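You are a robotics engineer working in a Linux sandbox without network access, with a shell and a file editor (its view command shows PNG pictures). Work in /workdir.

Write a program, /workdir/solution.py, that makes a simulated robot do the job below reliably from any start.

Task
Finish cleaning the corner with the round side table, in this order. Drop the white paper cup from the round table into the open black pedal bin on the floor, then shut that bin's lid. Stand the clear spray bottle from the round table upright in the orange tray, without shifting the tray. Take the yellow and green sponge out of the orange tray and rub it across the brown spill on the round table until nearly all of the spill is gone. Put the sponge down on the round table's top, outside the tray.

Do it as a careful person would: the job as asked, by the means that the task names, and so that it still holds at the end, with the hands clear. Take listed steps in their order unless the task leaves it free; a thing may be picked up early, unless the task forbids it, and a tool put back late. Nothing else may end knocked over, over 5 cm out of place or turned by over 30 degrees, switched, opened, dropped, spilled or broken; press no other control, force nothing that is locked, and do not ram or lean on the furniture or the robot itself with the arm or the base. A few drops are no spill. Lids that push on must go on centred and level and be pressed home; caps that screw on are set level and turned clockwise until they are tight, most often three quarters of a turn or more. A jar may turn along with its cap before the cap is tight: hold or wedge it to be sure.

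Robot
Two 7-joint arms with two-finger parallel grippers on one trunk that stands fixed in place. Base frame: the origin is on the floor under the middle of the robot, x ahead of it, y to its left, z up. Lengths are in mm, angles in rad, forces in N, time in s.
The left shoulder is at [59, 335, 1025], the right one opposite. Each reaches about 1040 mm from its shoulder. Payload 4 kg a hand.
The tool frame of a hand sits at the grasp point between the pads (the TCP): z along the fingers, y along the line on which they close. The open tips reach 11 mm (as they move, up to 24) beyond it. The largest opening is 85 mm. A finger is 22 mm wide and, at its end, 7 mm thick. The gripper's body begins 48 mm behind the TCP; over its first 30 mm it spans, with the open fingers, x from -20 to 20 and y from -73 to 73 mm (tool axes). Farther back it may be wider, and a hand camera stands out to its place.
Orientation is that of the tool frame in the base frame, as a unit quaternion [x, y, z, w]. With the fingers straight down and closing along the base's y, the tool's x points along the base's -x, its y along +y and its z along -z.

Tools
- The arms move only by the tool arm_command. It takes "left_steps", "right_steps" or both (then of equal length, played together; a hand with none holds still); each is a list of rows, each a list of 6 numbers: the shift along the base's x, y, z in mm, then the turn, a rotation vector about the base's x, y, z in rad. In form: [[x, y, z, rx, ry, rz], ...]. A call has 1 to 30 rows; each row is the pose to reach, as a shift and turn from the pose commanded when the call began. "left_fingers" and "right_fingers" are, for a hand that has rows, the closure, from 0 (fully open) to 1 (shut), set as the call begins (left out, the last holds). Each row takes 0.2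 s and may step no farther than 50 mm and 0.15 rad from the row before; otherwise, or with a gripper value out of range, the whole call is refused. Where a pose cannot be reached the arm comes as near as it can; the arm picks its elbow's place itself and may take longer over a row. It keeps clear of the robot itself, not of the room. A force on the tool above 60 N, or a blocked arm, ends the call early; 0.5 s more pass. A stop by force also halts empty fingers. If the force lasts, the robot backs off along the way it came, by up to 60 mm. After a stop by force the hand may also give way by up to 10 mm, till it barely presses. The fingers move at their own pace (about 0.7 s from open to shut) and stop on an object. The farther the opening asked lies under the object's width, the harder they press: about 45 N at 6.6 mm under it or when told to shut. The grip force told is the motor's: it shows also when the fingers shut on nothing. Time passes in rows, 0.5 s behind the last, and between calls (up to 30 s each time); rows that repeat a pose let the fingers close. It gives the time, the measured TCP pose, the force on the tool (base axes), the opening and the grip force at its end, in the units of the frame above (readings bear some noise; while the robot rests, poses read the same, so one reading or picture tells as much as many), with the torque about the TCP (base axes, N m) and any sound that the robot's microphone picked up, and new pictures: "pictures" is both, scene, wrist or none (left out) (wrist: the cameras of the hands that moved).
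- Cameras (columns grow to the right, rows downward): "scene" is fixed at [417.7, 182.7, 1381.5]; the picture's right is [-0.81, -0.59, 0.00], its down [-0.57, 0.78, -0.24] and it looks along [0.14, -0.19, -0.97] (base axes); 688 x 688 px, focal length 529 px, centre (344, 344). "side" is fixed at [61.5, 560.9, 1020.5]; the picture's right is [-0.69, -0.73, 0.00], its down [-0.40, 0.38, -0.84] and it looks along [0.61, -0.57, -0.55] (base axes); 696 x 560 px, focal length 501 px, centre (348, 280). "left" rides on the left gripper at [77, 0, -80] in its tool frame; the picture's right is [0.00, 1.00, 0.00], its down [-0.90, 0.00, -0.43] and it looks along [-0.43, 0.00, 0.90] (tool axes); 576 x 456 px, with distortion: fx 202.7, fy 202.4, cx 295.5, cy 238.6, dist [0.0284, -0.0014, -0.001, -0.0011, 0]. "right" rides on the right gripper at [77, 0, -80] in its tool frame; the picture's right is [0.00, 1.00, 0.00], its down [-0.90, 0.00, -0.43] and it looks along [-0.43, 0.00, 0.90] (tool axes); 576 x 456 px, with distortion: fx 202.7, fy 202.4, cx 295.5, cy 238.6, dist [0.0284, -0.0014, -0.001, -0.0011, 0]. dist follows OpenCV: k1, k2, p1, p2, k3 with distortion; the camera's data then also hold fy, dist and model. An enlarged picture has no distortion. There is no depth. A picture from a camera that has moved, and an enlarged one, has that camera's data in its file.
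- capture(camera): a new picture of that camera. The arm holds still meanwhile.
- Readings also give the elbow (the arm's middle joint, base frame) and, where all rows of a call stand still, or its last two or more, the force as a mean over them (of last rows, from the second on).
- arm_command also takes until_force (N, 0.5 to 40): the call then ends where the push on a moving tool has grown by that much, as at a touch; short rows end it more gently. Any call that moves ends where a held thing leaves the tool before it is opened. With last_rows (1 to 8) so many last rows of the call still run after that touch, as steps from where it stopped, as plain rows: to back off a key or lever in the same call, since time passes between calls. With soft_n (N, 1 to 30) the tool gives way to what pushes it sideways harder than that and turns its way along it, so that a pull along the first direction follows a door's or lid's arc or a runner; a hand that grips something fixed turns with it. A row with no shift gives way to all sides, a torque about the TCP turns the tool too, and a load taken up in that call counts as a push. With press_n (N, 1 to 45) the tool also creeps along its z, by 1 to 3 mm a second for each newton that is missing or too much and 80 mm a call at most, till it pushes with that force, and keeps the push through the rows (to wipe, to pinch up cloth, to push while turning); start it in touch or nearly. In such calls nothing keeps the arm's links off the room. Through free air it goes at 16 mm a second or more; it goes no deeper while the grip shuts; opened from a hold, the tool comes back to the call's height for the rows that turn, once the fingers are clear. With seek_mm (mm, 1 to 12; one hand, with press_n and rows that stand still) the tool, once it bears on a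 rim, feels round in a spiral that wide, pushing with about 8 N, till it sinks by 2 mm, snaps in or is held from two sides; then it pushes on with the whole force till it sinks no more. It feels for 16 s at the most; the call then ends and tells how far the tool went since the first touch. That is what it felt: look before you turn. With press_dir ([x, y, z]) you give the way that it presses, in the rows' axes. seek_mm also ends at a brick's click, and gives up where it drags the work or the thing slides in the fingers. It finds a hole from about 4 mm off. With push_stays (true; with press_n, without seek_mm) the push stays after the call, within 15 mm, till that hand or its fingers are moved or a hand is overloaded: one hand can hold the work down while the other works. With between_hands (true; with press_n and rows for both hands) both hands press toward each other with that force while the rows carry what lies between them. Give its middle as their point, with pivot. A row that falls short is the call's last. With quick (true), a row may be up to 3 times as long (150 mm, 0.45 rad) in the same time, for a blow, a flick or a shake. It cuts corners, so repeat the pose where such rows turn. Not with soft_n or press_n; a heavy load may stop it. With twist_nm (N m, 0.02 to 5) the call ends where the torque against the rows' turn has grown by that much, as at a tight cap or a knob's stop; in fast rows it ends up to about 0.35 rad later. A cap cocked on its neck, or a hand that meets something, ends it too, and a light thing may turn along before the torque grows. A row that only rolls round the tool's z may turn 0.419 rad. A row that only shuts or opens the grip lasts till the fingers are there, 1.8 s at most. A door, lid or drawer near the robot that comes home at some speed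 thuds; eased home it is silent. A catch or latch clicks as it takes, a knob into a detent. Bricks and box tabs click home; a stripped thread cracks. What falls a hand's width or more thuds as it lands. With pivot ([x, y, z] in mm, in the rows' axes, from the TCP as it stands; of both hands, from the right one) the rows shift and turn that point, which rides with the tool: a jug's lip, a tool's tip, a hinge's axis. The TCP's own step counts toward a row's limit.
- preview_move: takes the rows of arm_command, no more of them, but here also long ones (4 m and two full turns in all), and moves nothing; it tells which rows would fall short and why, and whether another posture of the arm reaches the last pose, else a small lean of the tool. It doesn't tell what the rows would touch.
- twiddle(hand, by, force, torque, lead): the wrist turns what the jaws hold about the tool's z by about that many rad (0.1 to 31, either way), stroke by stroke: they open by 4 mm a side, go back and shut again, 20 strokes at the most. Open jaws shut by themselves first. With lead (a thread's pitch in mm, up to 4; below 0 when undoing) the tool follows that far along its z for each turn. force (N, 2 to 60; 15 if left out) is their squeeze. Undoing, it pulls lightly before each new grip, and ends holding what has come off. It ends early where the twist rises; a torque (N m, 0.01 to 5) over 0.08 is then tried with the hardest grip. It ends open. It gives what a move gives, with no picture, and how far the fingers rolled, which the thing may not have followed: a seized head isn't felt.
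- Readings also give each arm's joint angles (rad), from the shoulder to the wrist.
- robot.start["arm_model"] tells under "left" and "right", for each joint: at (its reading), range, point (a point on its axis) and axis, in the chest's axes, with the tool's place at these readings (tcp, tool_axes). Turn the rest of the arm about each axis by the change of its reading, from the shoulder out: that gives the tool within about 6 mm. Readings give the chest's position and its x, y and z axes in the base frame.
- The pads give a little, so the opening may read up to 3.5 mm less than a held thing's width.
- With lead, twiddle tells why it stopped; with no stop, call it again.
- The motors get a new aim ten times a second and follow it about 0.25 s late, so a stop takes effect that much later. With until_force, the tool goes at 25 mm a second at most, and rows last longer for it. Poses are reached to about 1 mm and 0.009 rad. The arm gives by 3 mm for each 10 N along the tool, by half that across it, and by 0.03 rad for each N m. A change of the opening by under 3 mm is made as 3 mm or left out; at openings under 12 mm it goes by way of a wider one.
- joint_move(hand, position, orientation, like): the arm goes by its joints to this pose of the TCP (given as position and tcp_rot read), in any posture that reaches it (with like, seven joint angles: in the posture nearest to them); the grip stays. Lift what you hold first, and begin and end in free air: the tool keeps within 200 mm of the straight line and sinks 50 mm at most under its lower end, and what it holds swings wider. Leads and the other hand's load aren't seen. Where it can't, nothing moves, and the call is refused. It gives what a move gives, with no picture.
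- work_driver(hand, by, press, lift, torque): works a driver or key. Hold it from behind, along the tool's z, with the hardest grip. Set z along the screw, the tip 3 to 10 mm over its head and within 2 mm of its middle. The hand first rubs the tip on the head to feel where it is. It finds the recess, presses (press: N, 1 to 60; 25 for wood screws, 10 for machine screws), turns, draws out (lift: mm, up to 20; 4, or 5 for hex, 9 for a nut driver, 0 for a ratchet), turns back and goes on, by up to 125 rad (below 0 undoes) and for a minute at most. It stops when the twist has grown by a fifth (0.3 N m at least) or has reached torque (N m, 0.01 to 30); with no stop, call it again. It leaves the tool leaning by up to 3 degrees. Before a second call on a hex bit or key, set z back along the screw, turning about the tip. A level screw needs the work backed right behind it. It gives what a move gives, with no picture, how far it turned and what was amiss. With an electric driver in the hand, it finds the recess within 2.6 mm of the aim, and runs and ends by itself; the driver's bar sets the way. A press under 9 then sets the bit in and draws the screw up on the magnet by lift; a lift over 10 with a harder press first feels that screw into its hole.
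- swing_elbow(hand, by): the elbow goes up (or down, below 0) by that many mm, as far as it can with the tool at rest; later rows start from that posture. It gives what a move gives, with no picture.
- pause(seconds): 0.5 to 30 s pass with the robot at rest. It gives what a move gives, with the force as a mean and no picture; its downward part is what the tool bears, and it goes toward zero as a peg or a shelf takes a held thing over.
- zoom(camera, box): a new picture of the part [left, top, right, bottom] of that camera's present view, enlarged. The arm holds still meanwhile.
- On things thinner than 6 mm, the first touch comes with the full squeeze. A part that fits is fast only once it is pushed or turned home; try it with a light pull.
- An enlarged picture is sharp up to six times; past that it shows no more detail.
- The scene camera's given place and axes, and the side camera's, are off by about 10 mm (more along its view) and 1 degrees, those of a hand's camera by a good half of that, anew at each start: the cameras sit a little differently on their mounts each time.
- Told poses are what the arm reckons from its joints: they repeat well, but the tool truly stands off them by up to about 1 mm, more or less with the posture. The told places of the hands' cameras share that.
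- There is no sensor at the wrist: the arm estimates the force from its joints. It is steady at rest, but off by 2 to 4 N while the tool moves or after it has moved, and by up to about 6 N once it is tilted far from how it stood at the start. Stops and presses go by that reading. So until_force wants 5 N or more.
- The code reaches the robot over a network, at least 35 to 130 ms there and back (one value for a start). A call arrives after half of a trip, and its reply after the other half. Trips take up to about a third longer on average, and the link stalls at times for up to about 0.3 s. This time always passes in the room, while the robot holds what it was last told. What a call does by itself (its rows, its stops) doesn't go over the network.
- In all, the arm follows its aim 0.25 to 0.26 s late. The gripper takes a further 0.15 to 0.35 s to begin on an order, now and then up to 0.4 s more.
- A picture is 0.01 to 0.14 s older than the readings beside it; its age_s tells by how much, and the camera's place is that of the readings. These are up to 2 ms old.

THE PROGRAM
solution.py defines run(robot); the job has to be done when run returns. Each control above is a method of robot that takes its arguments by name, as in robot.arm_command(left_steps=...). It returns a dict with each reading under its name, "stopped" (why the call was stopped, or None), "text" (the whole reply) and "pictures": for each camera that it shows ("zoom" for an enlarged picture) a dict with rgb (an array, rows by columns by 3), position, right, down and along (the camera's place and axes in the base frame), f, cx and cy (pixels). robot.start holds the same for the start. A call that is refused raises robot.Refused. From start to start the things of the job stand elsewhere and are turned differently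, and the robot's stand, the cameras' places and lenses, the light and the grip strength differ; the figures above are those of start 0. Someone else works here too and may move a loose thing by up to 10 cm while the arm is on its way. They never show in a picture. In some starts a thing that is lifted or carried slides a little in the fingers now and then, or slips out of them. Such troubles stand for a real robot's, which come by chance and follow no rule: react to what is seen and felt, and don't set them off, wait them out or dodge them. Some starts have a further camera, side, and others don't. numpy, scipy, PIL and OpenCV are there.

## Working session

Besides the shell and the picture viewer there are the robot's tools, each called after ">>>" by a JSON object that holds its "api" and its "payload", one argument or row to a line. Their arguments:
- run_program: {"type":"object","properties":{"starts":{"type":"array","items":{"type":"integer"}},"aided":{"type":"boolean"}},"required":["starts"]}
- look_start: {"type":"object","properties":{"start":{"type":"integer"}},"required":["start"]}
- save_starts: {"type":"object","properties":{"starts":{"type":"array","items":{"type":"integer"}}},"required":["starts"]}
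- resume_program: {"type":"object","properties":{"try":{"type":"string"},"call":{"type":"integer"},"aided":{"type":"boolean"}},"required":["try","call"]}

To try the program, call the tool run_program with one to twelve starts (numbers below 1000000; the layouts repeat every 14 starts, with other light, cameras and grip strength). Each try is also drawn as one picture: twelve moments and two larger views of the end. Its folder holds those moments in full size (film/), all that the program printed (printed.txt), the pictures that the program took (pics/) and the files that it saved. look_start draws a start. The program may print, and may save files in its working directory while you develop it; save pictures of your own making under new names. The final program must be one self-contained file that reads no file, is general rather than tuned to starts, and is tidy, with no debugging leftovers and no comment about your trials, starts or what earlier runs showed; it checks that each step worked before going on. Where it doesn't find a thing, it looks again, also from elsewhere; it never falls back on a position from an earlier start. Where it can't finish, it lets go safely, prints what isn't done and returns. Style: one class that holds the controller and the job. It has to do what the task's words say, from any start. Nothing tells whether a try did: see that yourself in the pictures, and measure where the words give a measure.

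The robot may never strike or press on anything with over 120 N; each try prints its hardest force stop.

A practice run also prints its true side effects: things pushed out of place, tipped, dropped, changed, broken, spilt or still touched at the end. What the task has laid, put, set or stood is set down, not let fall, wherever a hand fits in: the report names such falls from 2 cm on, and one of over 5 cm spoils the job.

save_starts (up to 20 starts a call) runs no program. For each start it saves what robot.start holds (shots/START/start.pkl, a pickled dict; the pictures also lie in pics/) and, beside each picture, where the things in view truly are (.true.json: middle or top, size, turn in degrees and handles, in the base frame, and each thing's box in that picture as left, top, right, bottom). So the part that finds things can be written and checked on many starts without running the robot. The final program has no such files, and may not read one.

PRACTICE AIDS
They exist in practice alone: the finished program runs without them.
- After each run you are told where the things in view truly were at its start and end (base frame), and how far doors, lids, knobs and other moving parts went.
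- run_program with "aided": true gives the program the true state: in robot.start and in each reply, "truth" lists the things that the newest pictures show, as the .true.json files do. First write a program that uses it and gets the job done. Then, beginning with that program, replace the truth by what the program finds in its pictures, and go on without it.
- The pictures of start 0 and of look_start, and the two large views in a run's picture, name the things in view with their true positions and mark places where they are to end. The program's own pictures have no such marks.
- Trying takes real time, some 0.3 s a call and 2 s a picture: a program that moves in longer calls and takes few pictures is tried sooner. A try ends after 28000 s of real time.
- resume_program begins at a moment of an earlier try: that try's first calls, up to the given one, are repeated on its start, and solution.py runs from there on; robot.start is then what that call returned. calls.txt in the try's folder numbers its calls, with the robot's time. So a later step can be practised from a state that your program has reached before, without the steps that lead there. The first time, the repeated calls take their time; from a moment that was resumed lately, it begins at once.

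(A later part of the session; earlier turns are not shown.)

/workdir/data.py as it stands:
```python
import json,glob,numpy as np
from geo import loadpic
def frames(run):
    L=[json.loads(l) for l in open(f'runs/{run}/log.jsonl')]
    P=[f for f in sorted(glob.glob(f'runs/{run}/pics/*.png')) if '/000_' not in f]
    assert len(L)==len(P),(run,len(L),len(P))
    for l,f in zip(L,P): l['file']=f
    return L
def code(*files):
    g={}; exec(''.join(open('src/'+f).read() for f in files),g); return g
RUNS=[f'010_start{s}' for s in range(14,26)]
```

>>> {"api": "run_program", "payload": {
  "starts": [133,134,135,136,137,138,139,140,141,143,184,198]
}}

```text
start 133: the program ran to its end; ended at 295 s after 173 calls; force stops 0; side effects: none; picture: runs/022_start133/film.png
truly, at the start (base frame, mm): used paper cup middle [589.0, -193.0, 556.0], turned 142.0 degrees; inner pail middle [536.0, 154.0, 173.0], turned -42.0 degrees; floor bin lid middle [653.0, 284.0, 427.0], turned to 98.0 degrees (shut 0.0, open 98.0); spray bottle middle [672.0, -403.0, 593.0], turned -45.0 degrees; orange tray top [800.0, -106.0, 524.0], turned -57.0 degrees; sponge middle [767.0, -56.0, 540.0]; round side table top [675.0, -291.0, 521.0], turned -45.0 degrees; clear spray bottle trigger middle [653.0, -384.0, 672.0], turned to -0.0 degrees (shut 0.0, open 20.0); spray head middle [666.0, -397.0, 618.0], turned -45.0 degrees; plastic tray middle [800.0, -106.0, 543.0], turned -57.0 degrees
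truly, at the end (base frame, mm): used paper cup middle [560.0, 152.0, 88.0], turned 166.0 degrees; inner pail middle [536.0, 154.0, 173.0], turned -42.0 degrees; floor bin lid middle [549.0, 169.0, 331.0], turned to -0.0 degrees (shut 0.0, open 98.0); spray bottle middle [878.0, -137.0, 596.0], turned -31.0 degrees; orange tray top [800.0, -106.0, 524.0], turned -57.0 degrees; sponge middle [674.0, -282.0, 537.0]; round side table top [675.0, -291.0, 521.0], turned -45.0 degrees
truly, parts that move: floor bin lid turns from 0 (shut) to 98 (open) degrees: 98 at the start, -0 to 98 on the way, -0 at the end; clear spray bottle trigger turns from 0 (shut) to 20 (open) degrees: -0 at the start, -0 to -0 on the way, -0 at the end; floor bin pail handle turns from 0 (shut) to 180 (open) degrees: -0 at the start, -0 to -0 on the way, -0 at the end; floor bin pedal turns from 0 (shut) to 10 (open) degrees: -0 at the start, -0 to -0 on the way, -0 at the end
The corner is clean.

start 134: the program ran to its end; ended at 277 s after 168 calls; force stops 0; side effects: none; picture: runs/022_start134/film.png
truly, at the start (base frame, mm): used paper cup middle [619.0, -91.0, 556.0], turned -32.0 degrees; inner pail middle [571.0, 260.0, 173.0], turned -42.0 degrees; floor bin lid middle [688.0, 390.0, 427.0], turned to 98.0 degrees (shut 0.0, open 98.0); spray bottle middle [707.0, -297.0, 593.0], turned -45.0 degrees; orange tray top [835.0, -1.0, 524.0], turned -57.0 degrees; sponge middle [802.0, 50.0, 540.0]; round side table top [710.0, -185.0, 521.0], turned -45.0 degrees; clear spray bottle trigger middle [688.0, -278.0, 672.0], turned to -0.0 degrees (shut 0.0, open 20.0); spray head middle [701.0, -291.0, 618.0], turned -45.0 degrees; plastic tray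 middle [835.0, -1.0, 543.0], turned -57.0 degrees
truly, at the end (base frame, mm): used paper cup middle [598.0, 244.0, 88.0], turned 11.0 degrees; inner pail middle [571.0, 260.0, 173.0], turned -42.0 degrees; floor bin lid middle [585.0, 275.0, 331.0], turned to -0.0 degrees (shut 0.0, open 98.0); spray bottle middle [833.0, -88.0, 596.0], turned -30.0 degrees; orange tray top [835.0, -1.0, 524.0], turned -57.0 degrees; sponge middle [704.0, -178.0, 537.0]; round side table top [710.0, -185.0, 521.0], turned -45.0 degrees
truly, parts that move: floor bin lid turns from 0 (shut) to 98 (open) degrees: 98 at the start, -0 to 98 on the way, -0 at the end; clear spray bottle trigger turns from 0 (shut) to 20 (open) degrees: -0 at the start, -0 to -0 on the way, -0 at the end; floor bin pail handle turns from 0 (shut) to 180 (open) degrees: -0 at the start, -0 to -0 on the way, -0 at the end; floor bin pedal turns from 0 (shut) to 10 (open) degrees: -0 at the start, -0 to -0 on the way, -0 at the end
The corner is clean.

start 135: the program ran to its end; ended at 294 s after 174 calls; force stops 0; side effects: none; picture: runs/022_start135/film.png
truly, at the start (base frame, mm): used paper cup middle [571.0, -165.0, 556.0], turned 141.0 degrees; inner pail middle [536.0, 225.0, 173.0], turned -42.0 degrees; floor bin lid middle [653.0, 355.0, 427.0], turned to 98.0 degrees (shut 0.0, open 98.0); spray bottle middle [672.0, -332.0, 593.0], turned -45.0 degrees; orange tray top [800.0, -36.0, 524.0], turned -57.0 degrees; sponge middle [767.0, 14.0, 540.0]; round side table top [675.0, -220.0, 521.0], turned -45.0 degrees; clear spray bottle trigger middle [653.0, -313.0, 672.0], turned to -0.0 degrees (shut 0.0, open 20.0); spray head middle [666.0, -326.0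, 618.0], turned -45.0 degrees
truly, at the end (base frame, mm): used paper cup middle [545.0, 213.0, 88.0], turned -172.0 degrees; inner pail middle [536.0, 225.0, 173.0], turned -42.0 degrees; floor bin lid middle [549.0, 240.0, 331.0], turned to -0.0 degrees (shut 0.0, open 98.0); spray bottle middle [878.0, -69.0, 596.0], turned -28.0 degrees; orange tray top [800.0, -36.0, 524.0], turned -57.0 degrees; sponge middle [670.0, -215.0, 537.0]; round side table top [675.0, -220.0, 521.0], turned -45.0 degrees
truly, parts that move: floor bin lid turns from 0 (shut) to 98 (open) degrees: 98 at the start, -0 to 98 on the way, -0 at the end; clear spray bottle trigger turns from 0 (shut) to 20 (open) degrees: -0 at the start, -0 to -0 on the way, -0 at the end; floor bin pail handle turns from 0 (shut) to 180 (open) degrees: -0 at the start, -0 to -0 on the way, -0 at the end; floor bin pedal turns from 0 (shut) to 10 (open) degrees: -0 at the start, -0 to -0 on the way, -0 at the end
The corner is clean.

start 136: the program ran to its end; ended at 292 s after 174 calls; force stops 0; side effects: none; picture: runs/022_start136/film.png
truly, at the start (base frame, mm): used paper cup middle [550.0, -115.0, 556.0], turned -143.0 degrees; inner pail middle [501.0, 260.0, 173.0], turned -42.0 degrees; floor bin lid middle [617.0, 390.0, 427.0], turned to 98.0 degrees (shut 0.0, open 98.0); spray bottle middle [636.0, -297.0, 593.0], turned -45.0 degrees; orange tray top [764.0, -1.0, 524.0], turned -57.0 degrees; sponge middle [732.0, 50.0, 540.0]; round side table top [639.0, -185.0, 521.0], turned -45.0 degrees; clear spray bottle trigger middle [618.0, -278.0, 672.0], turned to -0.0 degrees (shut 0.0, open 20.0); spray head middle [630.0, -291.0, 618.0], turned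 -45.0 degrees; plastic tray middle [764.0, -1.0, 543.0], turned -57.0 degrees; round side table middle [777.0, -132.0, 261.0], turned -45.0 degrees
truly, at the end (base frame, mm): used paper cup middle [526.0, 249.0, 88.0], turned -114.0 degrees; inner pail middle [501.0, 260.0, 173.0], turned -42.0 degrees; floor bin lid middle [514.0, 275.0, 331.0], turned to -0.0 degrees (shut 0.0, open 98.0); spray bottle middle [763.0, -88.0, 596.0], turned -21.0 degrees; orange tray top [764.0, -1.0, 524.0], turned -57.0 degrees; sponge middle [638.0, -172.0, 537.0]; round side table top [639.0, -185.0, 521.0], turned -45.0 degrees
truly, parts that move: floor bin lid turns from 0 (shut) to 98 (open) degrees: 98 at the start, -0 to 98 on the way, -0 at the end; clear spray bottle trigger turns from 0 (shut) to 20 (open) degrees: -0 at the start, -0 to -0 on the way, -0 at the end; floor bin pail handle turns from 0 (shut) to 180 (open) degrees: -0 at the start, -0 to -0 on the way, -0 at the end; floor bin pedal turns from 0 (shut) to 10 (open) degrees: -0 at the start, -0 to -0 on the way, -0 at the end
The corner is clean.

start 137: the program ran to its end; ended at 299 s after 173 calls; force stops 0; side effects: none; picture: runs/022_start137/film.png
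truly, at the start (base frame, mm): used paper cup middle [547.0, -155.0, 556.0], turned 61.0 degrees; inner pail middle [501.0, 190.0, 173.0], turned -42.0 degrees; floor bin lid middle [617.0, 320.0, 427.0], turned to 98.0 degrees (shut 0.0, open 98.0); spray bottle middle [637.0, -367.0, 593.0], turned -45.0 degrees; orange tray top [764.0, -71.0, 524.0], turned -57.0 degrees; sponge middle [732.0, -21.0, 540.0]; round side table top [639.0, -256.0, 521.0], turned -45.0 degrees; clear spray bottle trigger middle [618.0, -349.0, 672.0], turned to -0.0 degrees (shut 0.0, open 20.0); spray head middle [631.0, -361.0, 618.0], turned -45.0 degrees; plastic tray middle [764.0, -71.0, 543.0], turned -57.0 degrees; round side table middle [777.0, -203.0, 261.0], turned -45.0 degrees
truly, at the end (base frame, mm): used paper cup middle [524.0, 172.0, 88.0], turned 92.0 degrees; inner pail middle [501.0, 190.0, 173.0], turned -42.0 degrees; floor bin lid middle [514.0, 204.0, 331.0], turned to -0.0 degrees (shut 0.0, open 98.0); spray bottle middle [842.0, -104.0, 596.0], turned -28.0 degrees; orange tray top [764.0, -71.0, 524.0], turned -57.0 degrees; sponge middle [635.0, -249.0, 537.0]; round side table top [639.0, -256.0, 521.0], turned -45.0 degrees
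truly, parts that move: floor bin lid turns from 0 (shut) to 98 (open) degrees: 98 at the start, -0 to 98 on the way, -0 at the end; clear spray bottle trigger turns from 0 (shut) to 20 (open) degrees: -0 at the start, -0 to -0 on the way, -0 at the end; floor bin pail handle turns from 0 (shut) to 180 (open) degrees: -0 at the start, -0 to -0 on the way, -0 at the end; floor bin pedal turns from 0 (shut) to 10 (open) degrees: -0 at the start, -0 to -0 on the way, -0 at the end
The corner is clean.

start 138: the program ran to its end; ended at 298 s after 173 calls; force stops 0; side effects: none; picture: runs/022_start138/film.png
truly, at the start (base frame, mm): used paper cup middle [586.0, -189.0, 556.0], turned 71.0 degrees; inner pail middle [536.0, 154.0, 173.0], turned -42.0 degrees; floor bin lid middle [653.0, 284.0, 427.0], turned to 98.0 degrees (shut 0.0, open 98.0); spray bottle middle [672.0, -403.0, 593.0], turned -45.0 degrees; orange tray top [800.0, -106.0, 524.0], turned -57.0 degrees; sponge middle [767.0, -56.0, 540.0]; round side table top [675.0, -291.0, 521.0], turned -45.0 degrees; clear spray bottle trigger middle [653.0, -384.0, 672.0], turned to -0.0 degrees (shut 0.0, open 20.0); spray head middle [666.0, -397.0, 618.0], turned -45.0 degrees; plastic tray middle [800.0, -106.0, 543.0], turned -57.0 degrees; round side table middle [813.0, -238.0, 261.0], turned -45.0 degrees
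truly, at the end (base frame, mm): used paper cup middle [565.0, 136.0, 88.0], turned 106.0 degrees; inner pail middle [536.0, 154.0, 173.0], turned -42.0 degrees; floor bin lid middle [549.0, 169.0, 331.0], turned to -0.0 degrees (shut 0.0, open 98.0); spray bottle middle [797.0, -192.0, 596.0], turned -29.0 degrees; orange tray top [800.0, -106.0, 524.0], turned -57.0 degrees; sponge middle [671.0, -281.0, 537.0]; round side table top [675.0, -291.0, 521.0], turned -45.0 degrees
truly, parts that move: floor bin lid turns from 0 (shut) to 98 (open) degrees: 98 at the start, -0 to 98 on the way, -0 at the end; clear spray bottle trigger turns from 0 (shut) to 20 (open) degrees: -0 at the start, -0 to -0 on the way, -0 at the end; floor bin pail handle turns from 0 (shut) to 180 (open) degrees: -0 at the start, -0 to -0 on the way, -0 at the end; floor bin pedal turns from 0 (shut) to 10 (open) degrees: -0 at the start, -0 to -0 on the way, -0 at the end
The corner is clean.

start 139: the program ran to its end; ended at 275 s after 173 calls; force stops 0; side effects: none; picture: runs/022_start139/film.png
truly, at the start (base frame, mm): used paper cup middle [618.0, -61.0, 556.0], turned -130.0 degrees; inner pail middle [571.0, 260.0, 173.0], turned -42.0 degrees; floor bin lid middle [688.0, 390.0, 427.0], turned to 98.0 degrees (shut 0.0, open 98.0); spray bottle middle [707.0, -297.0, 593.0], turned -45.0 degrees; orange tray top [835.0, 0.0, 524.0], turned -57.0 degrees; sponge middle [802.0, 50.0, 540.0]; round side table top [710.0, -185.0, 521.0], turned -45.0 degrees; spray head middle [701.0, -291.0, 618.0], turned -45.0 degrees; clear spray bottle trigger middle [689.0, -278.0, 672.0], turned to -0.0 degrees (shut 0.0, open 20.0); round side table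 middle [848.0, -132.0, 261.0], turned -45.0 degrees; plastic tray middle [835.0, 0.0, 543.0], turned -57.0 degrees
truly, at the end (base frame, mm): used paper cup middle [605.0, 254.0, 88.0], turned -107.0 degrees; inner pail middle [571.0, 260.0, 173.0], turned -42.0 degrees; floor bin lid middle [584.0, 275.0, 331.0], turned to -0.0 degrees (shut 0.0, open 98.0); spray bottle middle [914.0, -33.0, 596.0], turned -28.0 degrees; orange tray top [835.0, 0.0, 524.0], turned -57.0 degrees; sponge middle [705.0, -177.0, 537.0]; round side table top [710.0, -185.0, 521.0], turned -45.0 degrees
truly, parts that move: floor bin lid turns from 0 (shut) to 98 (open) degrees: 98 at the start, -0 to 98 on the way, -0 at the end; clear spray bottle trigger turns from 0 (shut) to 20 (open) degrees: -0 at the start, -0 to -0 on the way, -0 at the end; floor bin pail handle turns from 0 (shut) to 180 (open) degrees: -0 at the start, -0 to -0 on the way, -0 at the end; floor bin pedal turns from 0 (shut) to 10 (open) degrees: -0 at the start, -0 to -0 on the way, -0 at the end
The corner is clean.

start 140: the program ran to its end; ended at 281 s after 183 calls; force stops 0; side effects: spray tipped; picture: runs/022_start140/film.png
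truly, at the start (base frame, mm): used paper cup middle [580.0, -124.0, 556.0], turned -56.0 degrees; inner pail middle [536.0, 225.0, 173.0], turned -42.0 degrees; floor bin lid middle [653.0, 355.0, 427.0], turned to 98.0 degrees (shut 0.0, open 98.0); spray bottle middle [672.0, -332.0, 593.0], turned -45.0 degrees; orange tray top [800.0, -36.0, 524.0], turned -57.0 degrees; sponge middle [767.0, 14.0, 540.0]; round side table top [675.0, -220.0, 521.0], turned -45.0 degrees; clear spray bottle trigger middle [653.0, -313.0, 672.0], turned to -0.0 degrees (shut 0.0, open 20.0); spray head middle [666.0, -326.0, 618.0], turned -45.0 degrees; plastic tray middle [800.0, -36.0, 543.0], turned -57.0 degrees
truly, at the end (base frame, mm): used paper cup middle [523.0, 202.0, 79.0], turned -78.0 degrees; inner pail middle [536.0, 225.0, 173.0], turned -42.0 degrees; floor bin lid middle [549.0, 240.0, 331.0], turned to -0.0 degrees (shut 0.0, open 98.0); spray bottle middle [888.0, -81.0, 564.0], turned 31.0 degrees; orange tray top [801.0, -36.0, 524.0], turned -57.0 degrees; sponge middle [768.0, 14.0, 540.0]; round side table top [675.0, -220.0, 521.0], turned -45.0 degrees
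truly, parts that move: floor bin lid turns from 0 (shut) to 98 (open) degrees: 98 at the start, -0 to 98 on the way, -0 at the end; clear spray bottle trigger turns from 0 (shut) to 20 (open) degrees: -0 at the start, -0 to -0 on the way, -0 at the end; floor bin pail handle turns from 0 (shut) to 180 (open) degrees: -0 at the start, -0 to -0 on the way, -0 at the end; floor bin pedal turns from 0 (shut) to 10 (open) degrees: -0 at the start, -0 to -0 on the way, -0 at the end
Not done: standing the bottle in the tray; wiping up the spill; putting the sponge down on the table

start 141: the program ran to its end; ended at 267 s after 168 calls; force stops 0; side effects: none; picture: runs/022_start141/film.png
truly, at the start (base frame, mm): used paper cup middle [586.0, -142.0, 556.0], turned -16.0 degrees; inner pail middle [536.0, 225.0, 173.0], turned -42.0 degrees; floor bin lid middle [653.0, 355.0, 427.0], turned to 98.0 degrees (shut 0.0, open 98.0); spray bottle middle [672.0, -332.0, 593.0], turned -45.0 degrees; orange tray top [800.0, -36.0, 524.0], turned -57.0 degrees; sponge middle [767.0, 14.0, 540.0]; round side table top [675.0, -220.0, 521.0], turned -45.0 degrees; clear spray bottle trigger middle [653.0, -313.0, 672.0], turned to -0.0 degrees (shut 0.0, open 20.0); spray head middle [666.0, -326.0, 618.0], turned -45.0 degrees; plastic tray middle [800.0, -36.0, 543.0], turned -57.0 degrees
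truly, at the end (base frame, mm): used paper cup middle [575.0, 236.0, 88.0], turned -10.0 degrees; inner pail middle [536.0, 225.0, 173.0], turned -42.0 degrees; floor bin lid middle [549.0, 240.0, 331.0], turned to -0.0 degrees (shut 0.0, open 98.0); spray bottle middle [880.0, -70.0, 596.0], turned -27.0 degrees; orange tray top [800.0, -36.0, 524.0], turned -57.0 degrees; sponge middle [672.0, -213.0, 537.0]; round side table top [675.0, -220.0, 521.0], turned -45.0 degrees
truly, parts that move: floor bin lid turns from 0 (shut) to 98 (open) degrees: 98 at the start, -0 to 98 on the way, -0 at the end; clear spray bottle trigger turns from 0 (shut) to 20 (open) degrees: -0 at the start, -0 to -0 on the way, -0 at the end; floor bin pail handle turns from 0 (shut) to 180 (open) degrees: -0 at the start, -0 to -0 on the way, -0 at the end; floor bin pedal turns from 0 (shut) to 10 (open) degrees: -0 at the start, -0 to -0 on the way, -0 at the end
The corner is clean.

start 143: the program ran to its end; ended at 273 s after 168 calls; force stops 0; side effects: none; picture: runs/022_start143/film.png
truly, at the start (base frame, mm): used paper cup middle [625.0, -78.0, 556.0], turned -8.0 degrees; inner pail middle [571.0, 260.0, 173.0], turned -42.0 degrees; floor bin lid middle [688.0, 390.0, 427.0], turned to 98.0 degrees (shut 0.0, open 98.0); spray bottle middle [707.0, -297.0, 593.0], turned -45.0 degrees; orange tray top [835.0, 0.0, 524.0], turned -57.0 degrees; sponge middle [802.0, 50.0, 540.0]; round side table top [710.0, -185.0, 521.0], turned -45.0 degrees; clear spray bottle trigger middle [689.0, -278.0, 672.0], turned to -0.0 degrees (shut 0.0, open 20.0); spray head middle [701.0, -291.0, 618.0], turned -45.0 degrees; plastic tray middle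 [835.0, 0.0, 543.0], turned -57.0 degrees
truly, at the end (base frame, mm): used paper cup middle [598.0, 257.0, 88.0], turned 12.0 degrees; inner pail middle [571.0, 260.0, 173.0], turned -42.0 degrees; floor bin lid middle [584.0, 275.0, 331.0], turned to -0.0 degrees (shut 0.0, open 98.0); spray bottle middle [833.0, -87.0, 596.0], turned -23.0 degrees; orange tray top [835.0, 0.0, 524.0], turned -57.0 degrees; sponge middle [709.0, -178.0, 537.0]; round side table top [710.0, -185.0, 521.0], turned -45.0 degrees
truly, parts that move: floor bin lid turns from 0 (shut) to 98 (open) degrees: 98 at the start, -0 to 98 on the way, -0 at the end; clear spray bottle trigger turns from 0 (shut) to 20 (open) degrees: -0 at the start, -0 to -0 on the way, -0 at the end; floor bin pail handle turns from 0 (shut) to 180 (open) degrees: -0 at the start, -0 to -0 on the way, -0 at the end; floor bin pedal turns from 0 (shut) to 10 (open) degrees: -0 at the start, -0 to -0 on the way, -0 at the end
The corner is clean.

start 184: the program ran to its end; ended at 252 s after 154 calls; force stops 0; side effects: none; picture: runs/022_start184/film.png
truly, at the start (base frame, mm): used paper cup middle [772.0, -243.0, 556.0], turned -127.0 degrees; inner pail middle [571.0, 260.0, 173.0], turned -42.0 degrees; floor bin lid middle [688.0, 390.0, 427.0], turned to 98.0 degrees (shut 0.0, open 98.0); spray bottle middle [707.0, -297.0, 593.0], turned -45.0 degrees; orange tray top [835.0, -1.0, 524.0], turned -57.0 degrees; sponge middle [802.0, 50.0, 540.0]; round side table top [710.0, -185.0, 521.0], turned -45.0 degrees
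truly, at the end (base frame, mm): used paper cup middle [565.0, 276.0, 88.0], turned -21.0 degrees; inner pail middle [571.0, 260.0, 173.0], turned -42.0 degrees; floor bin lid middle [585.0, 275.0, 331.0], turned to -0.0 degrees (shut 0.0, open 98.0); spray bottle middle [832.0, -88.0, 596.0], turned -21.0 degrees; orange tray top [835.0, -1.0, 524.0], turned -57.0 degrees; sponge middle [703.0, -177.0, 537.0]; round side table top [710.0, -185.0, 521.0], turned -45.0 degrees
truly, parts that move: floor bin lid turns from 0 (shut) to 98 (open) degrees: 98 at the start, -0 to 98 on the way, -0 at the end; clear spray bottle trigger turns from 0 (shut) to 20 (open) degrees: -0 at the start, -0 to -0 on the way, -0 at the end; floor bin pail handle turns from 0 (shut) to 180 (open) degrees: -0 at the start, -0 to -0 on the way, -0 at the end; floor bin pedal turns from 0 (shut) to 10 (open) degrees: -0 at the start, -0 to -0 on the way, -0 at the end
The corner is clean.

start 198: the program ran to its end; ended at 267 s after 155 calls; force stops 0; side effects: none; picture: runs/022_start198/film.png
truly, at the start (base frame, mm): used paper cup middle [772.0, -243.0, 556.0], turned -127.0 degrees; inner pail middle [571.0, 260.0, 173.0], turned -42.0 degrees; floor bin lid middle [688.0, 390.0, 427.0], turned to 98.0 degrees (shut 0.0, open 98.0); spray bottle middle [707.0, -297.0, 593.0], turned -45.0 degrees; orange tray top [835.0, 0.0, 524.0], turned -57.0 degrees; sponge middle [802.0, 50.0, 540.0]; round side table top [710.0, -185.0, 521.0], turned -45.0 degrees
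truly, at the end (base frame, mm): used paper cup middle [587.0, 254.0, 79.0], turned 27.0 degrees; inner pail middle [571.0, 260.0, 173.0], turned -42.0 degrees; floor bin lid middle [585.0, 275.0, 331.0], turned to -0.0 degrees (shut 0.0, open 98.0); spray bottle middle [832.0, -88.0, 596.0], turned -21.0 degrees; orange tray top [835.0, 0.0, 524.0], turned -57.0 degrees; sponge middle [706.0, -176.0, 537.0]; round side table top [710.0, -185.0, 521.0], turned -45.0 degrees
truly, parts that move: floor bin lid turns from 0 (shut) to 98 (open) degrees: 98 at the start, -0 to 98 on the way, -0 at the end; clear spray bottle trigger turns from 0 (shut) to 20 (open) degrees: -0 at the start, -0 to -0 on the way, -0 at the end; floor bin pail handle turns from 0 (shut) to 180 (open) degrees: -0 at the start, -0 to -0 on the way, -0 at the end; floor bin pedal turns from 0 (shut) to 10 (open) degrees: -0 at the start, -0 to -0 on the way, -0 at the end
The corner is clean.
```

```bash
cd /workdir && ls && wc -l src/*.py && python3 an.py 022 && cat runs/022_start140/dev.txt | head -150
```

```text
__pycache__
an.py
build.sh
data.py
exp_lib.py
geo.py
lg.sh
mock.py
mont.py
old
pics
runs
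shots
sim.py
sim_ik.py
slid.py
solution.py
src
start0
summ.py
summ2.py
t1.py
t10.py
t11.py
t12.py
t13.py
t14.py
t15.py
t16.py
t17.py
t18.py
t19.py
t2.py
t20.py
t21.py
t22.py
t23.py
t24.py
t25.py
t3.py
t4.py
t5.py
t6.py
t7.py
t8.py
t8b.py
t9.py
tcal.py
td2.py
tdet.py
treplay.py
v
  148 src/10_base.py
  115 src/15_see.py
  117 src/20_match.py
   74 src/22_things.py
  330 src/30_arm.py
  222 src/35_find.py
  366 src/40_job.py
    4 src/50_run.py
   63 src/dev_both.py
   38 src/dev_log.py
   25 src/dev_slip.py
   78 src/dev_truth.py
   18 src/exp_cup.py
 1598 total
start133 heard@72.9:grip/let_go/drop_cup; miss:cup_in_bin/right; FAIL:bin_the_cup; miss:find_cup/None; miss:find_cup/left; miss:find_cup/left; miss:find_cup/right; miss:find_cup/right; miss:find_cup/None; spill[1937,1937]; spill[0,1937]
start134 heard@73.8:grip/let_go/drop_cup; miss:cup_in_bin/right; FAIL:bin_the_cup; miss:find_cup/None; miss:find_cup/left; miss:find_cup/left; miss:find_cup/right; miss:find_cup/right; miss:find_cup/None; spill[1938,1938]; spill[0,1938]
start135 heard@74.3:grip/let_go/drop_cup; miss:cup_in_bin/right; FAIL:bin_the_cup; miss:find_cup/None; miss:find_cup/left; miss:find_cup/left; miss:find_cup/right; miss:find_cup/right; miss:find_cup/None; spill[1782,1782]; spill[0,1782]
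start136 heard@79.1:grip/let_go/drop_cup; miss:cup_in_bin/right; FAIL:bin_the_cup; miss:find_cup/None; miss:find_cup/left; miss:find_cup/left; miss:find_cup/right; miss:find_cup/right; miss:find_cup/None; spill[1691,1691]; spill[0,1691]
start137 heard@78.6:grip/let_go/drop_cup; miss:cup_in_bin/right; FAIL:bin_the_cup; miss:find_cup/None; miss:find_cup/left; miss:find_cup/left; miss:find_cup/right; miss:find_cup/right; miss:find_cup/None; spill[1932,1932]; spill[0,1932]
start138 heard@73.8:grip/let_go/drop_cup; miss:cup_in_bin/right; FAIL:bin_the_cup; miss:find_cup/None; miss:find_cup/left; miss:find_cup/left; miss:find_cup/right; miss:find_cup/right; miss:find_cup/None; spill[1948,1948]; spill[0,1948]
start139 heard@70.0:grip/let_go/drop_cup; miss:cup_in_bin/right; FAIL:bin_the_cup; miss:find_cup/None; miss:find_cup/left; miss:find_cup/left; miss:find_cup/right; miss:find_cup/right; miss:find_cup/None; miss:find_bottle/right; spill[1933,1933]; spill[0,1933]
start140 heard@72.4:grip/let_go/drop_cup; miss:cup_in_bin/right; FAIL:bin_the_cup; miss:find_cup/None; miss:find_cup/left; miss:find_cup/left; miss:find_cup/right; miss:find_cup/right; miss:find_cup/None; miss:find_bottle/right; FAIL:stand_the_bottle; miss:find_bottle/None; miss:find_bottle/left; miss:find_bottle/left; miss:find_bottle/right; miss:find_bottle/right; miss:find_bottle/None; FAIL:stand_the_bottle; miss:find_bottle/None; miss:find_bottle/left; miss:find_bottle/left; miss:find_bottle/right; miss:find_bottle/right; miss:find_bottle/None; FAIL:stand_the_bottle; miss:find_bottle/None; miss:find_bottle/left; miss:find_bottle/left; miss:find_bottle/right; miss:find_bottle/right; miss:find_bottle/None; FAIL:stand_the_bottle; miss:find_bottle/None; miss:find_bottle/left; miss:find_bottle/left; miss:find_bottle/right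; miss:find_bottle/right; miss:find_bottle/None; FAIL:stand_the_bottle
  no sheet list index out of range
start141 heard@69.9:grip/let_go/drop_cup; miss:cup_in_bin/right; FAIL:bin_the_cup; miss:find_cup/None; miss:find_cup/left; miss:find_cup/left; miss:find_cup/right; miss:find_cup/right; miss:find_cup/None; spill[1872,1872]; spill[0,1872]
start143 heard@72.5:grip/let_go/drop_cup; miss:cup_in_bin/right; FAIL:bin_the_cup; miss:find_cup/None; miss:find_cup/left; miss:find_cup/left; miss:find_cup/right; miss:find_cup/right; miss:find_cup/None; spill[1879,1879]; spill[0,1879]
start184 heard@77.5:grip/let_go/drop_cup; miss:find_cup/None; spill[2031,2031]; spill[0,2031]
start198 miss:find_table/None; heard@85.7:grip/let_go/drop_cup; miss:find_cup/None; spill[1960,1960]; spill[0,1960]
l 2.8 11 wake [370 400 840] [-0.75, 0.47, -0.7, 2.2, 0.51, 0.63, 2.83] F [2.2, 1.5, 0.9] w 85.0 0.0 
r 13.7 9 wake [ 369 -400  840] [-0.77, 0.48, -0.71, 2.2, 0.52, 0.63, 2.82] F [1.0, 1.4, 0.5] w 85.0 0.1 
   find_table None True [815.6, -160.0, 521.0]
l 25.8 12 travel/travel/survey [658  95 831] [-0.19, 0.92, -0.66, 1.56, 0.23, 0.4, 0.67] F [0.2, 2.1, -0.2] w 85.0 0.0 
l 28.9 8 travel/travel/survey [ 519 -116  830] [1.36, 0.88, 0.69, 1.6, -0.28, 0.4, -0.6] F [1.3, 1.4, -0.4] w 85.0 0.0 
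l 33.6 16 travel/travel/rest [370 399 840] [-0.0, 0.37, 0.28, 2.22, -0.2, 0.57, 0.44] F [1.6, 1.4, 0.3] w 85.0 0.0 
r 36.1 8 travel/travel/survey [ 580 -345  831] [-0.77, 0.77, -0.72, 1.96, 0.15, 0.2, 0.81] F [0.6, 0.9, 0.5] w 85.0 0.0 
r 38.9 8 travel/travel/survey [522 -98 831] [1.37, 0.83, 0.99, 2.02, -0.93, 0.29, -0.05] F [3.1, -0.1, 0.7] w 85.0 0.1 
r 41.8 10 travel/travel/rest [ 370 -400  840] [0.41, 0.47, 0.85, 2.24, -0.58, 0.67, 0.86] F [0.9, 1.9, 0.2] w 85.0 0.1 
STEP survey True
   find_cup None True [[581.6, -123.0, 521.0], [0.0, 0.0, 1.0]]
r 48.8 1 grip/close_in/drop_cup [ 370 -400  840] [-0.36, 0.38, -0.17, 2.21, 0.12, 0.56, 0.1] F [-0.1, 1.2, -0.3] w 36.4 0.1 
r 52.3 10 travel/travel/close_in [ 548 -169  714] [0.28, 0.84, -0.03, 1.99, 0.2, -0.04, -0.1] F [1.3, 0.5, 1.0] w 36.4 0.1 
   find_cup right True [[582.9, -124.0, 521.0], [0.0, 0.0, 1.0]]
r 56.3 5 close_in/drop_cup/bin_the_cup [ 569 -162  658] [0.29, 1.0, -0.01, 1.9, 0.19, -0.1, -0.1] F [0.5, 0.1, 0.7] w 36.4 0.1 
   find_cup right True [[582.5, -123.3, 521.0], [0.0, 0.0, 1.0]]
r 58.6 3 close_in/drop_cup/bin_the_cup [ 579 -158  623] [0.3, 1.09, -0.0, 1.83, 0.18, -0.13, -0.1] F [0.7, -0.3, 0.8] w 36.4 0.0 
   find_cup right True [[582.5, -123.9, 521.0], [0.0, 0.0, 1.0]]
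r 60.8 3 close_in/drop_cup/bin_the_cup [ 590 -153  591] [0.31, 1.17, 0.0, 1.76, 0.18, -0.14, -0.1] F [1.0, 0.8, 1.2] w 36.4 0.1 
   find_cup right True [[582.5, -123.6, 521.0], [0.0, 0.0, 1.0]]
r 63.2 1 grip/pick_up/drop_cup [ 592 -154  595] [0.3, 1.16, 0.0, 1.77, 0.18, -0.15, -0.1] F [1.3, -0.8, 7.0] w 7.7 35.1 
r 64.1 2 pick_up/drop_cup/bin_the_cup [ 590 -153  604] [0.3, 1.14, 0.0, 1.78, 0.17, -0.14, -0.1] F [1.0, -0.1, 0.1] w 7.7 34.7 
r 70.4 27 travel/travel/carry [553 197 409] [0.77, 1.76, -0.09, 0.79, 0.17, 0.17, -0.03] F [0.8, 2.0, 1.0] w 7.3 33.3 
   find_bin right True [[538.9, 225.3, 312.0], 48.5, 97.4]
r 72.4 1 grip/let_go/drop_cup [553 196 409] [0.77, 1.76, -0.09, 0.79, 0.17, 0.17, -0.03] F [1.0, 2.1, 1.1] w 84.7 0.1 ['heard: thud']
r 74.1 5 back_off/let_go/drop_cup [528 167 491] [0.78, 1.5, -0.05, 1.2, 0.16, 0.01, -0.06] F [0.3, -0.1, 1.0] w 84.7 0.2 
   cup_in_bin right False [[538.9, 225.3, 312.0], 48.5, 97.4]
r 78.8 20 travel/travel/rest [ 370 -400  840] [-0.37, 0.38, -0.18, 2.21, 0.13, 0.56, 0.1] F [0.5, 0.9, 0.8] w 84.7 0.0 
STEP bin_the_cup False
   find_cup None False None
l 83.1 13 travel/travel/seek [657  90 831] [-0.05, 0.85, -0.4, 1.56, -0.3, 0.4, 1.1] F [1.7, 2.5, -0.4] w 85.0 0.0 
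   find_cup left False None
l 86.5 8 travel/travel/seek [ 518 -121  831] [1.49, 0.98, 0.96, 1.6, -0.78, 0.51, -0.2] F [2.0, 2.5, -1.2] w 85.0 0.1 
   find_cup left False None
l 91.5 16 travel/travel/rest [370 399 841] [0.42, 0.46, 0.86, 2.24, -0.58, 0.66, 0.86] F [-0.1, 0.5, 0.1] w 85.0 0.0 
r 97.2 8 travel/travel/seek [ 576 -351  831] [-0.8, 0.78, -0.74, 1.97, 0.18, 0.2, 0.8] F [-0.7, 0.4, 0.3] w 84.7 0.1 
   find_cup right False None
r 101.2 8 travel/travel/seek [ 521 -103  831] [1.37, 0.83, 1.0, 2.03, -0.97, 0.3, -0.01] F [1.1, -0.8, 1.4] w 84.7 0.1 
   find_cup right False None
r 104.8 10 travel/travel/rest [ 370 -399  840] [0.42, 0.47, 0.86, 2.24, -0.59, 0.66, 0.87] F [1.3, 2.1, -0.9] w 84.7 0.1 
   find_cup None False None
   cup_in_bin None True [[538.9, 225.3, 312.0], 48.5, 97.4]
STEP bin_the_cup True
   find_bin None True [[535.5, 220.9, 312.0], 48.4, 98.4]
l 110.9 1 grip/ease_lid_down/shut_the_lid [370 400 840] [-0.36, 0.38, -0.17, 2.21, 0.11, 0.56, 0.11] F [1.4, 1.9, -0.7] w 60.5 0.0 
l 114.4 10 travel/travel/ease_lid_down [645 344 642] [0.16, 1.1, 0.09, 1.55, 0.55, 0.35, 0.1] F [2.0, 2.1, -1.7] w 60.5 0.1 
   find_bin left True [[537.8, 224.9, 312.0], 47.5, 98.0]
l 119.2 8 ease_lid_down/shut_the_lid [665 363 564] [0.12, 1.29, 0.1, 1.4, 0.56, 0.3, 0.12] F [1.3, 1.7, -0.4] w 60.5 0.1 
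l 125.4 22 ease_lid_down/shut_the_lid [464 146 376] [1.14, 2.03, 0.19, 0.9, 0.91, 1.01, -1.27] F [-1.3, 2.6, 1.1] w 60.5 0.3 
l 128.0 10 ease_lid_down/shut_the_lid [431 107 395] [1.17, 2.0, 0.03, 0.9, 1.02, 1.15, -1.31] F [1.4, 3.4, -1.4] w 60.5 0.0 ['heard: thud']
l 129.3 1 grip/press_lid_home/shut_the_lid [430 107 396] [1.17, 2.0, 0.03, 0.89, 1.01, 1.16, -1.3] F [-1.0, 2.1, 0.0] w 0.0 32.8 
l 132.4 11 travel/travel/press_lid_home [496 181 405] [0.82, 1.7, 0.6, 1.62, 1.0, -0.55, -1.88] F [2.0, 1.1, -0.2] w 0.0 33.6 
l 134.8 7 lower/press_lid_home/shut_the_lid [496 181 371] [0.81, 1.77, 0.59, 1.53, 0.98, -0.52, -1.9] F [1.5, -0.2, 1.2] w 0.0 30.6 ['stopped in row 6 (left hand): the force on the tool changed by as much as was asked; the commanded pose now li']
l 135.7 2 press_lid_home/shut_the_lid [496 179 406] [0.82, 1.69, 0.6, 1.62, 1.0, -0.54, -1.88] F [3.2, 1.7, -0.8] w 0.0 32.6 
l 139.4 15 travel/travel/rest [369 401 840] [0.66, 0.72, 1.34, 2.25, 2.23, -0.95, -1.88] F [0.4, -0.3, 0.0] w 0.0 32.9 
l 148.9 1 grip/shut_the_lid [370 400 840] [-0.36, 0.38, -0.18, 2.21, 0.13, 0.56, 0.09] F [1.5, 1.3, -1.6] w 85.0 0.1 
   find_bin None True [[537.8, 224.9, 312.0], 47.5, 0.0]
STEP shut_the_lid True
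   find_bottle None True [[672.8, -332.1, 521.0], [0.0, 0.0, 1.0]]
r 153.1 14 travel/travel/close_in [ 538 -333  651] [0.04, 1.35, 0.06, 2.36, 0.02, -1.43, -0.05] F [3.5, 0.3, 2.0] w 84.7 0.0 
   find_bottle right True [[675.8, -333.3, 521.0], [0.0, 0.0, 1.0]]
r 156.6 5 close_in/move_bottle/stand_the_bottle [ 602 -333  629] [0.03, 1.46, 0.05, 2.15, 0.01, -1.48, -0.06] F [2.3, 0.9, 1.5] w 84.7 0.1 
   find_bottle right True [[675.8, -333.2, 521.0], [0.0, 0.0, 1.0]]
r 158.9 3 close_in/move_bottle/stand_the_bottle [ 636 -334  617] [0.03, 1.52, 0.05, 2.02, 0.0, -1.49, -0.06] F [2.8, 0.8, 2.1] w 84.7 0.1 
   find_bottle right True [[675.2, -333.6, 521.0], [0.0, 0.0, 1.0]]
r 161.3 3 close_in/move_bottle/stand_the_bottle [ 670 -333  605] [0.03, 1.59, 0.05, 1.87, -0.0, -1.51, -0.06] F [2.9, -0.6, 1.1] w 84.7 0.0 
   find_bottle right True [[672.8, -332.7, 521.0], [0.0, 0.0, 1.0]]
r 163.0 1 grip/pick_up/move_bottle [ 670 -333  605] [0.03, 1.58, 0.05, 1.88, -0.0, -1.51, -0.06] F [1.5, -0.6, 1.5] w 40.2 22.8 
r 164.0 2 pick_up/move_bottle/stand_the_bottle [ 670 -334  617] [0.03, 1.56, 0.05, 1.9, -0.0, -1.51, -0.06] F [2.9, -0.5, -0.6] w 40.2 22.5 
r 169.0 20 travel/travel/carry [877 -70 646] [0.28, 1.54, -0.04, 1.1, 0.02, -0.7, 0.03] F [2.3, 1.1, 0.2] w 39.9 22.0 
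   find_tray right True [[800.1, -35.0, 521.0], -56.8]
r 170.3 7 lower/set_bottle_down/move_bottle [878 -70 643] [0.28, 1.55, -0.04, 1.09, 0.02, -0.7, 0.02] F [2.5, 0.1, 0.8] w 39.9 21.4 ['stopped in row 2 (right hand): the force on the tool changed by as much as was asked; the commanded pose now l']
r 171.8 1 grip/let_go/move_bottle [878 -70 644] [0.28, 1.55, -0.04, 1.09, 0.02, -0.69, 0.02] F [2.0, 0.6, 1.9] w 85.0 0.1 
r 173.5 5 back_off/let_go/move_bottle [791 -98 674] [0.28, 1.28, -0.04, 1.5, 0.0, -0.62, 0.04] F [2.7, 1.7, 2.1] w 85.0 0.1 
   find_bottle right False [[881.3, -68.6, 559.2], [0.0, 0.0, 1.0]]
r 177.7 16 travel/travel/rest [ 370 -400  841] [-0.31, 0.38, -0.11, 2.21, 0.08, 0.56, 0.14] F [0.6, 0.7, 0.5] w 85.0 0.0 
STEP stand_the_bottle False
   find_bottle None False [[881.3, -68.6, 559.2], [0.0, 0.0, 1.0]]
l 181.4 13 travel/travel/seek [658  89 832] [-0.18, 0.92, -0.67, 1.54, 0.26, 0.42, 0.65] F [1.0, 0.1, 0.6] w 85.0 0.0 
   find_bottle left False [[881.3, -68.6, 559.2], [0.0, 0.0, 1.0]]
l 184.7 8 travel/travel/seek [ 517 -120  831] [1.35, 0.87, 0.67, 1.6, -0.24, 0.39, -0.63] F [0.5, 1.6, -1.6] w 85.0 0.1 
   find_bottle left False [[881.3, -68.6, 559.2], [0.0, 0.0, 1.0]]
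l 189.5 16 travel/travel/rest [370 399 839] [-0.02, 0.38, 0.26, 2.22, -0.18, 0.56, 0.41] F [1.1, -0.4, 0.7] w 85.0 0.1 
r 191.9 8 travel/travel/seek [ 576 -350  831] [-0.79, 0.77, -0.72, 1.98, 0.1, 0.19, 0.88] F [0.5, 0.0, 0.4] w 85.0 0.2 
   find_bottle right False [[881.3, -68.6, 559.2], [0.0, 0.0, 1.0]]
r 195.3 8 travel/travel/seek [ 520 -102  830] [1.41, 0.88, 1.07, 2.03, -1.07, 0.35, 0.07] F [2.0, 1.1, 0.8] w 85.0 0.1 
   find_bottle right False [[881.3, -68.6, 559.2], [0.0, 0.0, 1.0]]
r 198.2 10 travel/travel/rest [ 370 -401  841] [0.5, 0.51, 0.99, 2.24, -0.67, 0.73, 0.96] F [0.7, 1.2, 1.8] w 85.0 0.1 
   find_bottle None False [[881.3, -68.6, 559.2], [0.0, 0.0, 1.0]]
STEP stand_the_bottle False
   find_bottle None False [[881.3, -68.6, 559.2], [0.0, 0.0, 1.0]]
l 206.6 13 travel/travel/seek [657  89 832] [-0.05, 0.85, -0.42, 1.56, -0.27, 0.41, 1.08] F [0.9, 0.7, 0.7] w 85.0 0.0 
   find_bottle left False [[881.3, -68.6, 559.2], [0.0, 0.0, 1.0]]
l 209.9 8 travel/travel/seek [ 518 -120  830] [1.49, 0.98, 0.96, 1.61, -0.79, 0.5, -0.18] F [-0.3, 1.3, -0.1] w 85.0 0.0 
   find_bottle left False [[881.3, -68.6, 559.2], [0.0, 0.0, 1.0]]
l 214.8 16 travel/travel/rest [370 398 840] [0.41, 0.46, 0.84, 2.25, -0.57, 0.65, 0.84] F [1.5, 0.8, -0.8] w 85.0 0.1 
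r 220.3 8 travel/travel/seek [ 576 -350  831] [-0.79, 0.77, -0.73, 1.97, 0.17, 0.19, 0.81] F [1.3, 1.0, 0.3] w 85.0 0.1 
   find_bottle right False [[881.3, -68.6, 559.2], [0.0, 0.0, 1.0]]
r 223.4 8 travel/travel/seek [ 520 -103  832] [1.38, 0.84, 1.02, 2.03, -0.97, 0.31, -0.02] F [2.1, -0.4, 0.7] w 85.0 0.1 
   find_bottle right False [[881.3, -68.6, 559.2], [0.0, 0.0, 1.0]]
r 226.4 10 travel/travel/rest [ 369 -400  839] [0.41, 0.46, 0.85, 2.24, -0.58, 0.66, 0.87] F [1.5, 1.4, -0.4] w 85.0 0.2 
   find_bottle None False [[881.3, -68.6, 559.2], [0.0, 0.0, 1.0]]
STEP stand_the_bottle False
   find_bottle None False [[881.3, -68.6, 559.2], [0.0, 0.0, 1.0]]
l 233.7 13 travel/travel/seek [658  89 831] [-0.18, 0.92, -0.67, 1.55, 0.25, 0.4, 0.66] F [0.0, 1.8, -1.9] w 85.0 0.0 
   find_bottle left False [[881.3, -68.6, 559.2], [0.0, 0.0, 1.0]]
l 236.9 8 travel/travel/seek [ 516 -121  831] [1.35, 0.87, 0.66, 1.6, -0.25, 0.4, -0.62] F [1.0, 0.9, -0.1] w 85.0 0.0 
   find_bottle left False [[881.3, -68.6, 559.2], [0.0, 0.0, 1.0]]
l 241.1 16 travel/travel/rest [370 401 840] [-0.02, 0.37, 0.27, 2.23, -0.18, 0.56, 0.42] F [1.0, 0.5, -0.5] w 85.0 0.0 
r 243.6 8 travel/travel/seek [ 576 -351  832] [-0.8, 0.78, -0.74, 1.97, 0.16, 0.21, 0.82] F [1.5, 0.4, 0.0] w 85.0 0.1 
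   find_bottle right False [[881.3, -68.6, 559.2], [0.0, 0.0, 1.0]]
r 246.7 8 travel/travel/seek [ 520 -102  831] [1.39, 0.85, 1.02, 2.04, -1.0, 0.3, 0.01] F [1.4, 0.1, -0.3] w 85.0 0.1 
   find_bottle right False [[881.3, -68.6, 559.2], [0.0, 0.0, 1.0]]
r 249.8 10 travel/travel/rest [ 370 -400  840] [0.44, 0.48, 0.89, 2.24, -0.6, 0.69, 0.88] F [0.7, 1.1, 1.1] w 85.0 0.0 
   find_bottle None False [[881.3, -68.6, 559.2], [0.0, 0.0, 1.0]]
STEP stand_the_bottle False
   find_bottle None False [[881.3, -68.6, 559.2], [0.0, 0.0, 1.0]]
l 257.1 13 travel/travel/seek [658  89 831] [-0.05, 0.85, -0.41, 1.55, -0.27, 0.42, 1.08] F [1.2, 2.4, -1.3] w 85.0 0.1 
   find_bottle left False [[881.3, -68.6, 559.2], [0.0, 0.0, 1.0]]
l 259.8 8 travel/travel/seek [ 516 -122  831] [1.5, 0.98, 0.96, 1.61, -0.78, 0.49, -0.2] F [-0.5, 2.3, -0.8] w 85.0 0.1 
   find_bottle left False [[881.3, -68.6, 559.2], [0.0, 0.0, 1.0]]
l 264.7 16 travel/travel/rest [371 399 840] [0.41, 0.47, 0.84, 2.23, -0.56, 0.67, 0.83] F [0.8, -0.3, 1.3] w 85.0 0.0 
r 270.4 8 travel/travel/seek [ 576 -351  832] [-0.8, 0.78, -0.73, 1.97, 0.16, 0.2, 0.82] F [0.0, -0.1, 0.7] w 85.0 0.0 
   find_bottle right False [[881.3, -68.6, 559.2], [0.0, 0.0, 1.0]]
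r 273.5 8 travel/travel/seek [ 520 -102  831] [1.39, 0.84, 1.02, 2.04, -1.0, 0.3, 0.01] F [3.1, -0.1, 0.5] w 85.0 0.0 
   find_bottle right False [[881.3, -68.6, 559.2], [0.0, 0.0, 1.0]]
r 277.1 10 travel/travel/rest [ 371 -400  839] [0.42, 0.48, 0.87, 2.23, -0.6, 0.68, 0.87] F [0.2, 0.8, 0.3] w 85.0 0.0 
   find_bottle None False [[881.3, -68.6, 559.2], [0.0, 0.0, 1.0]]
STEP stand_the_bottle False
```

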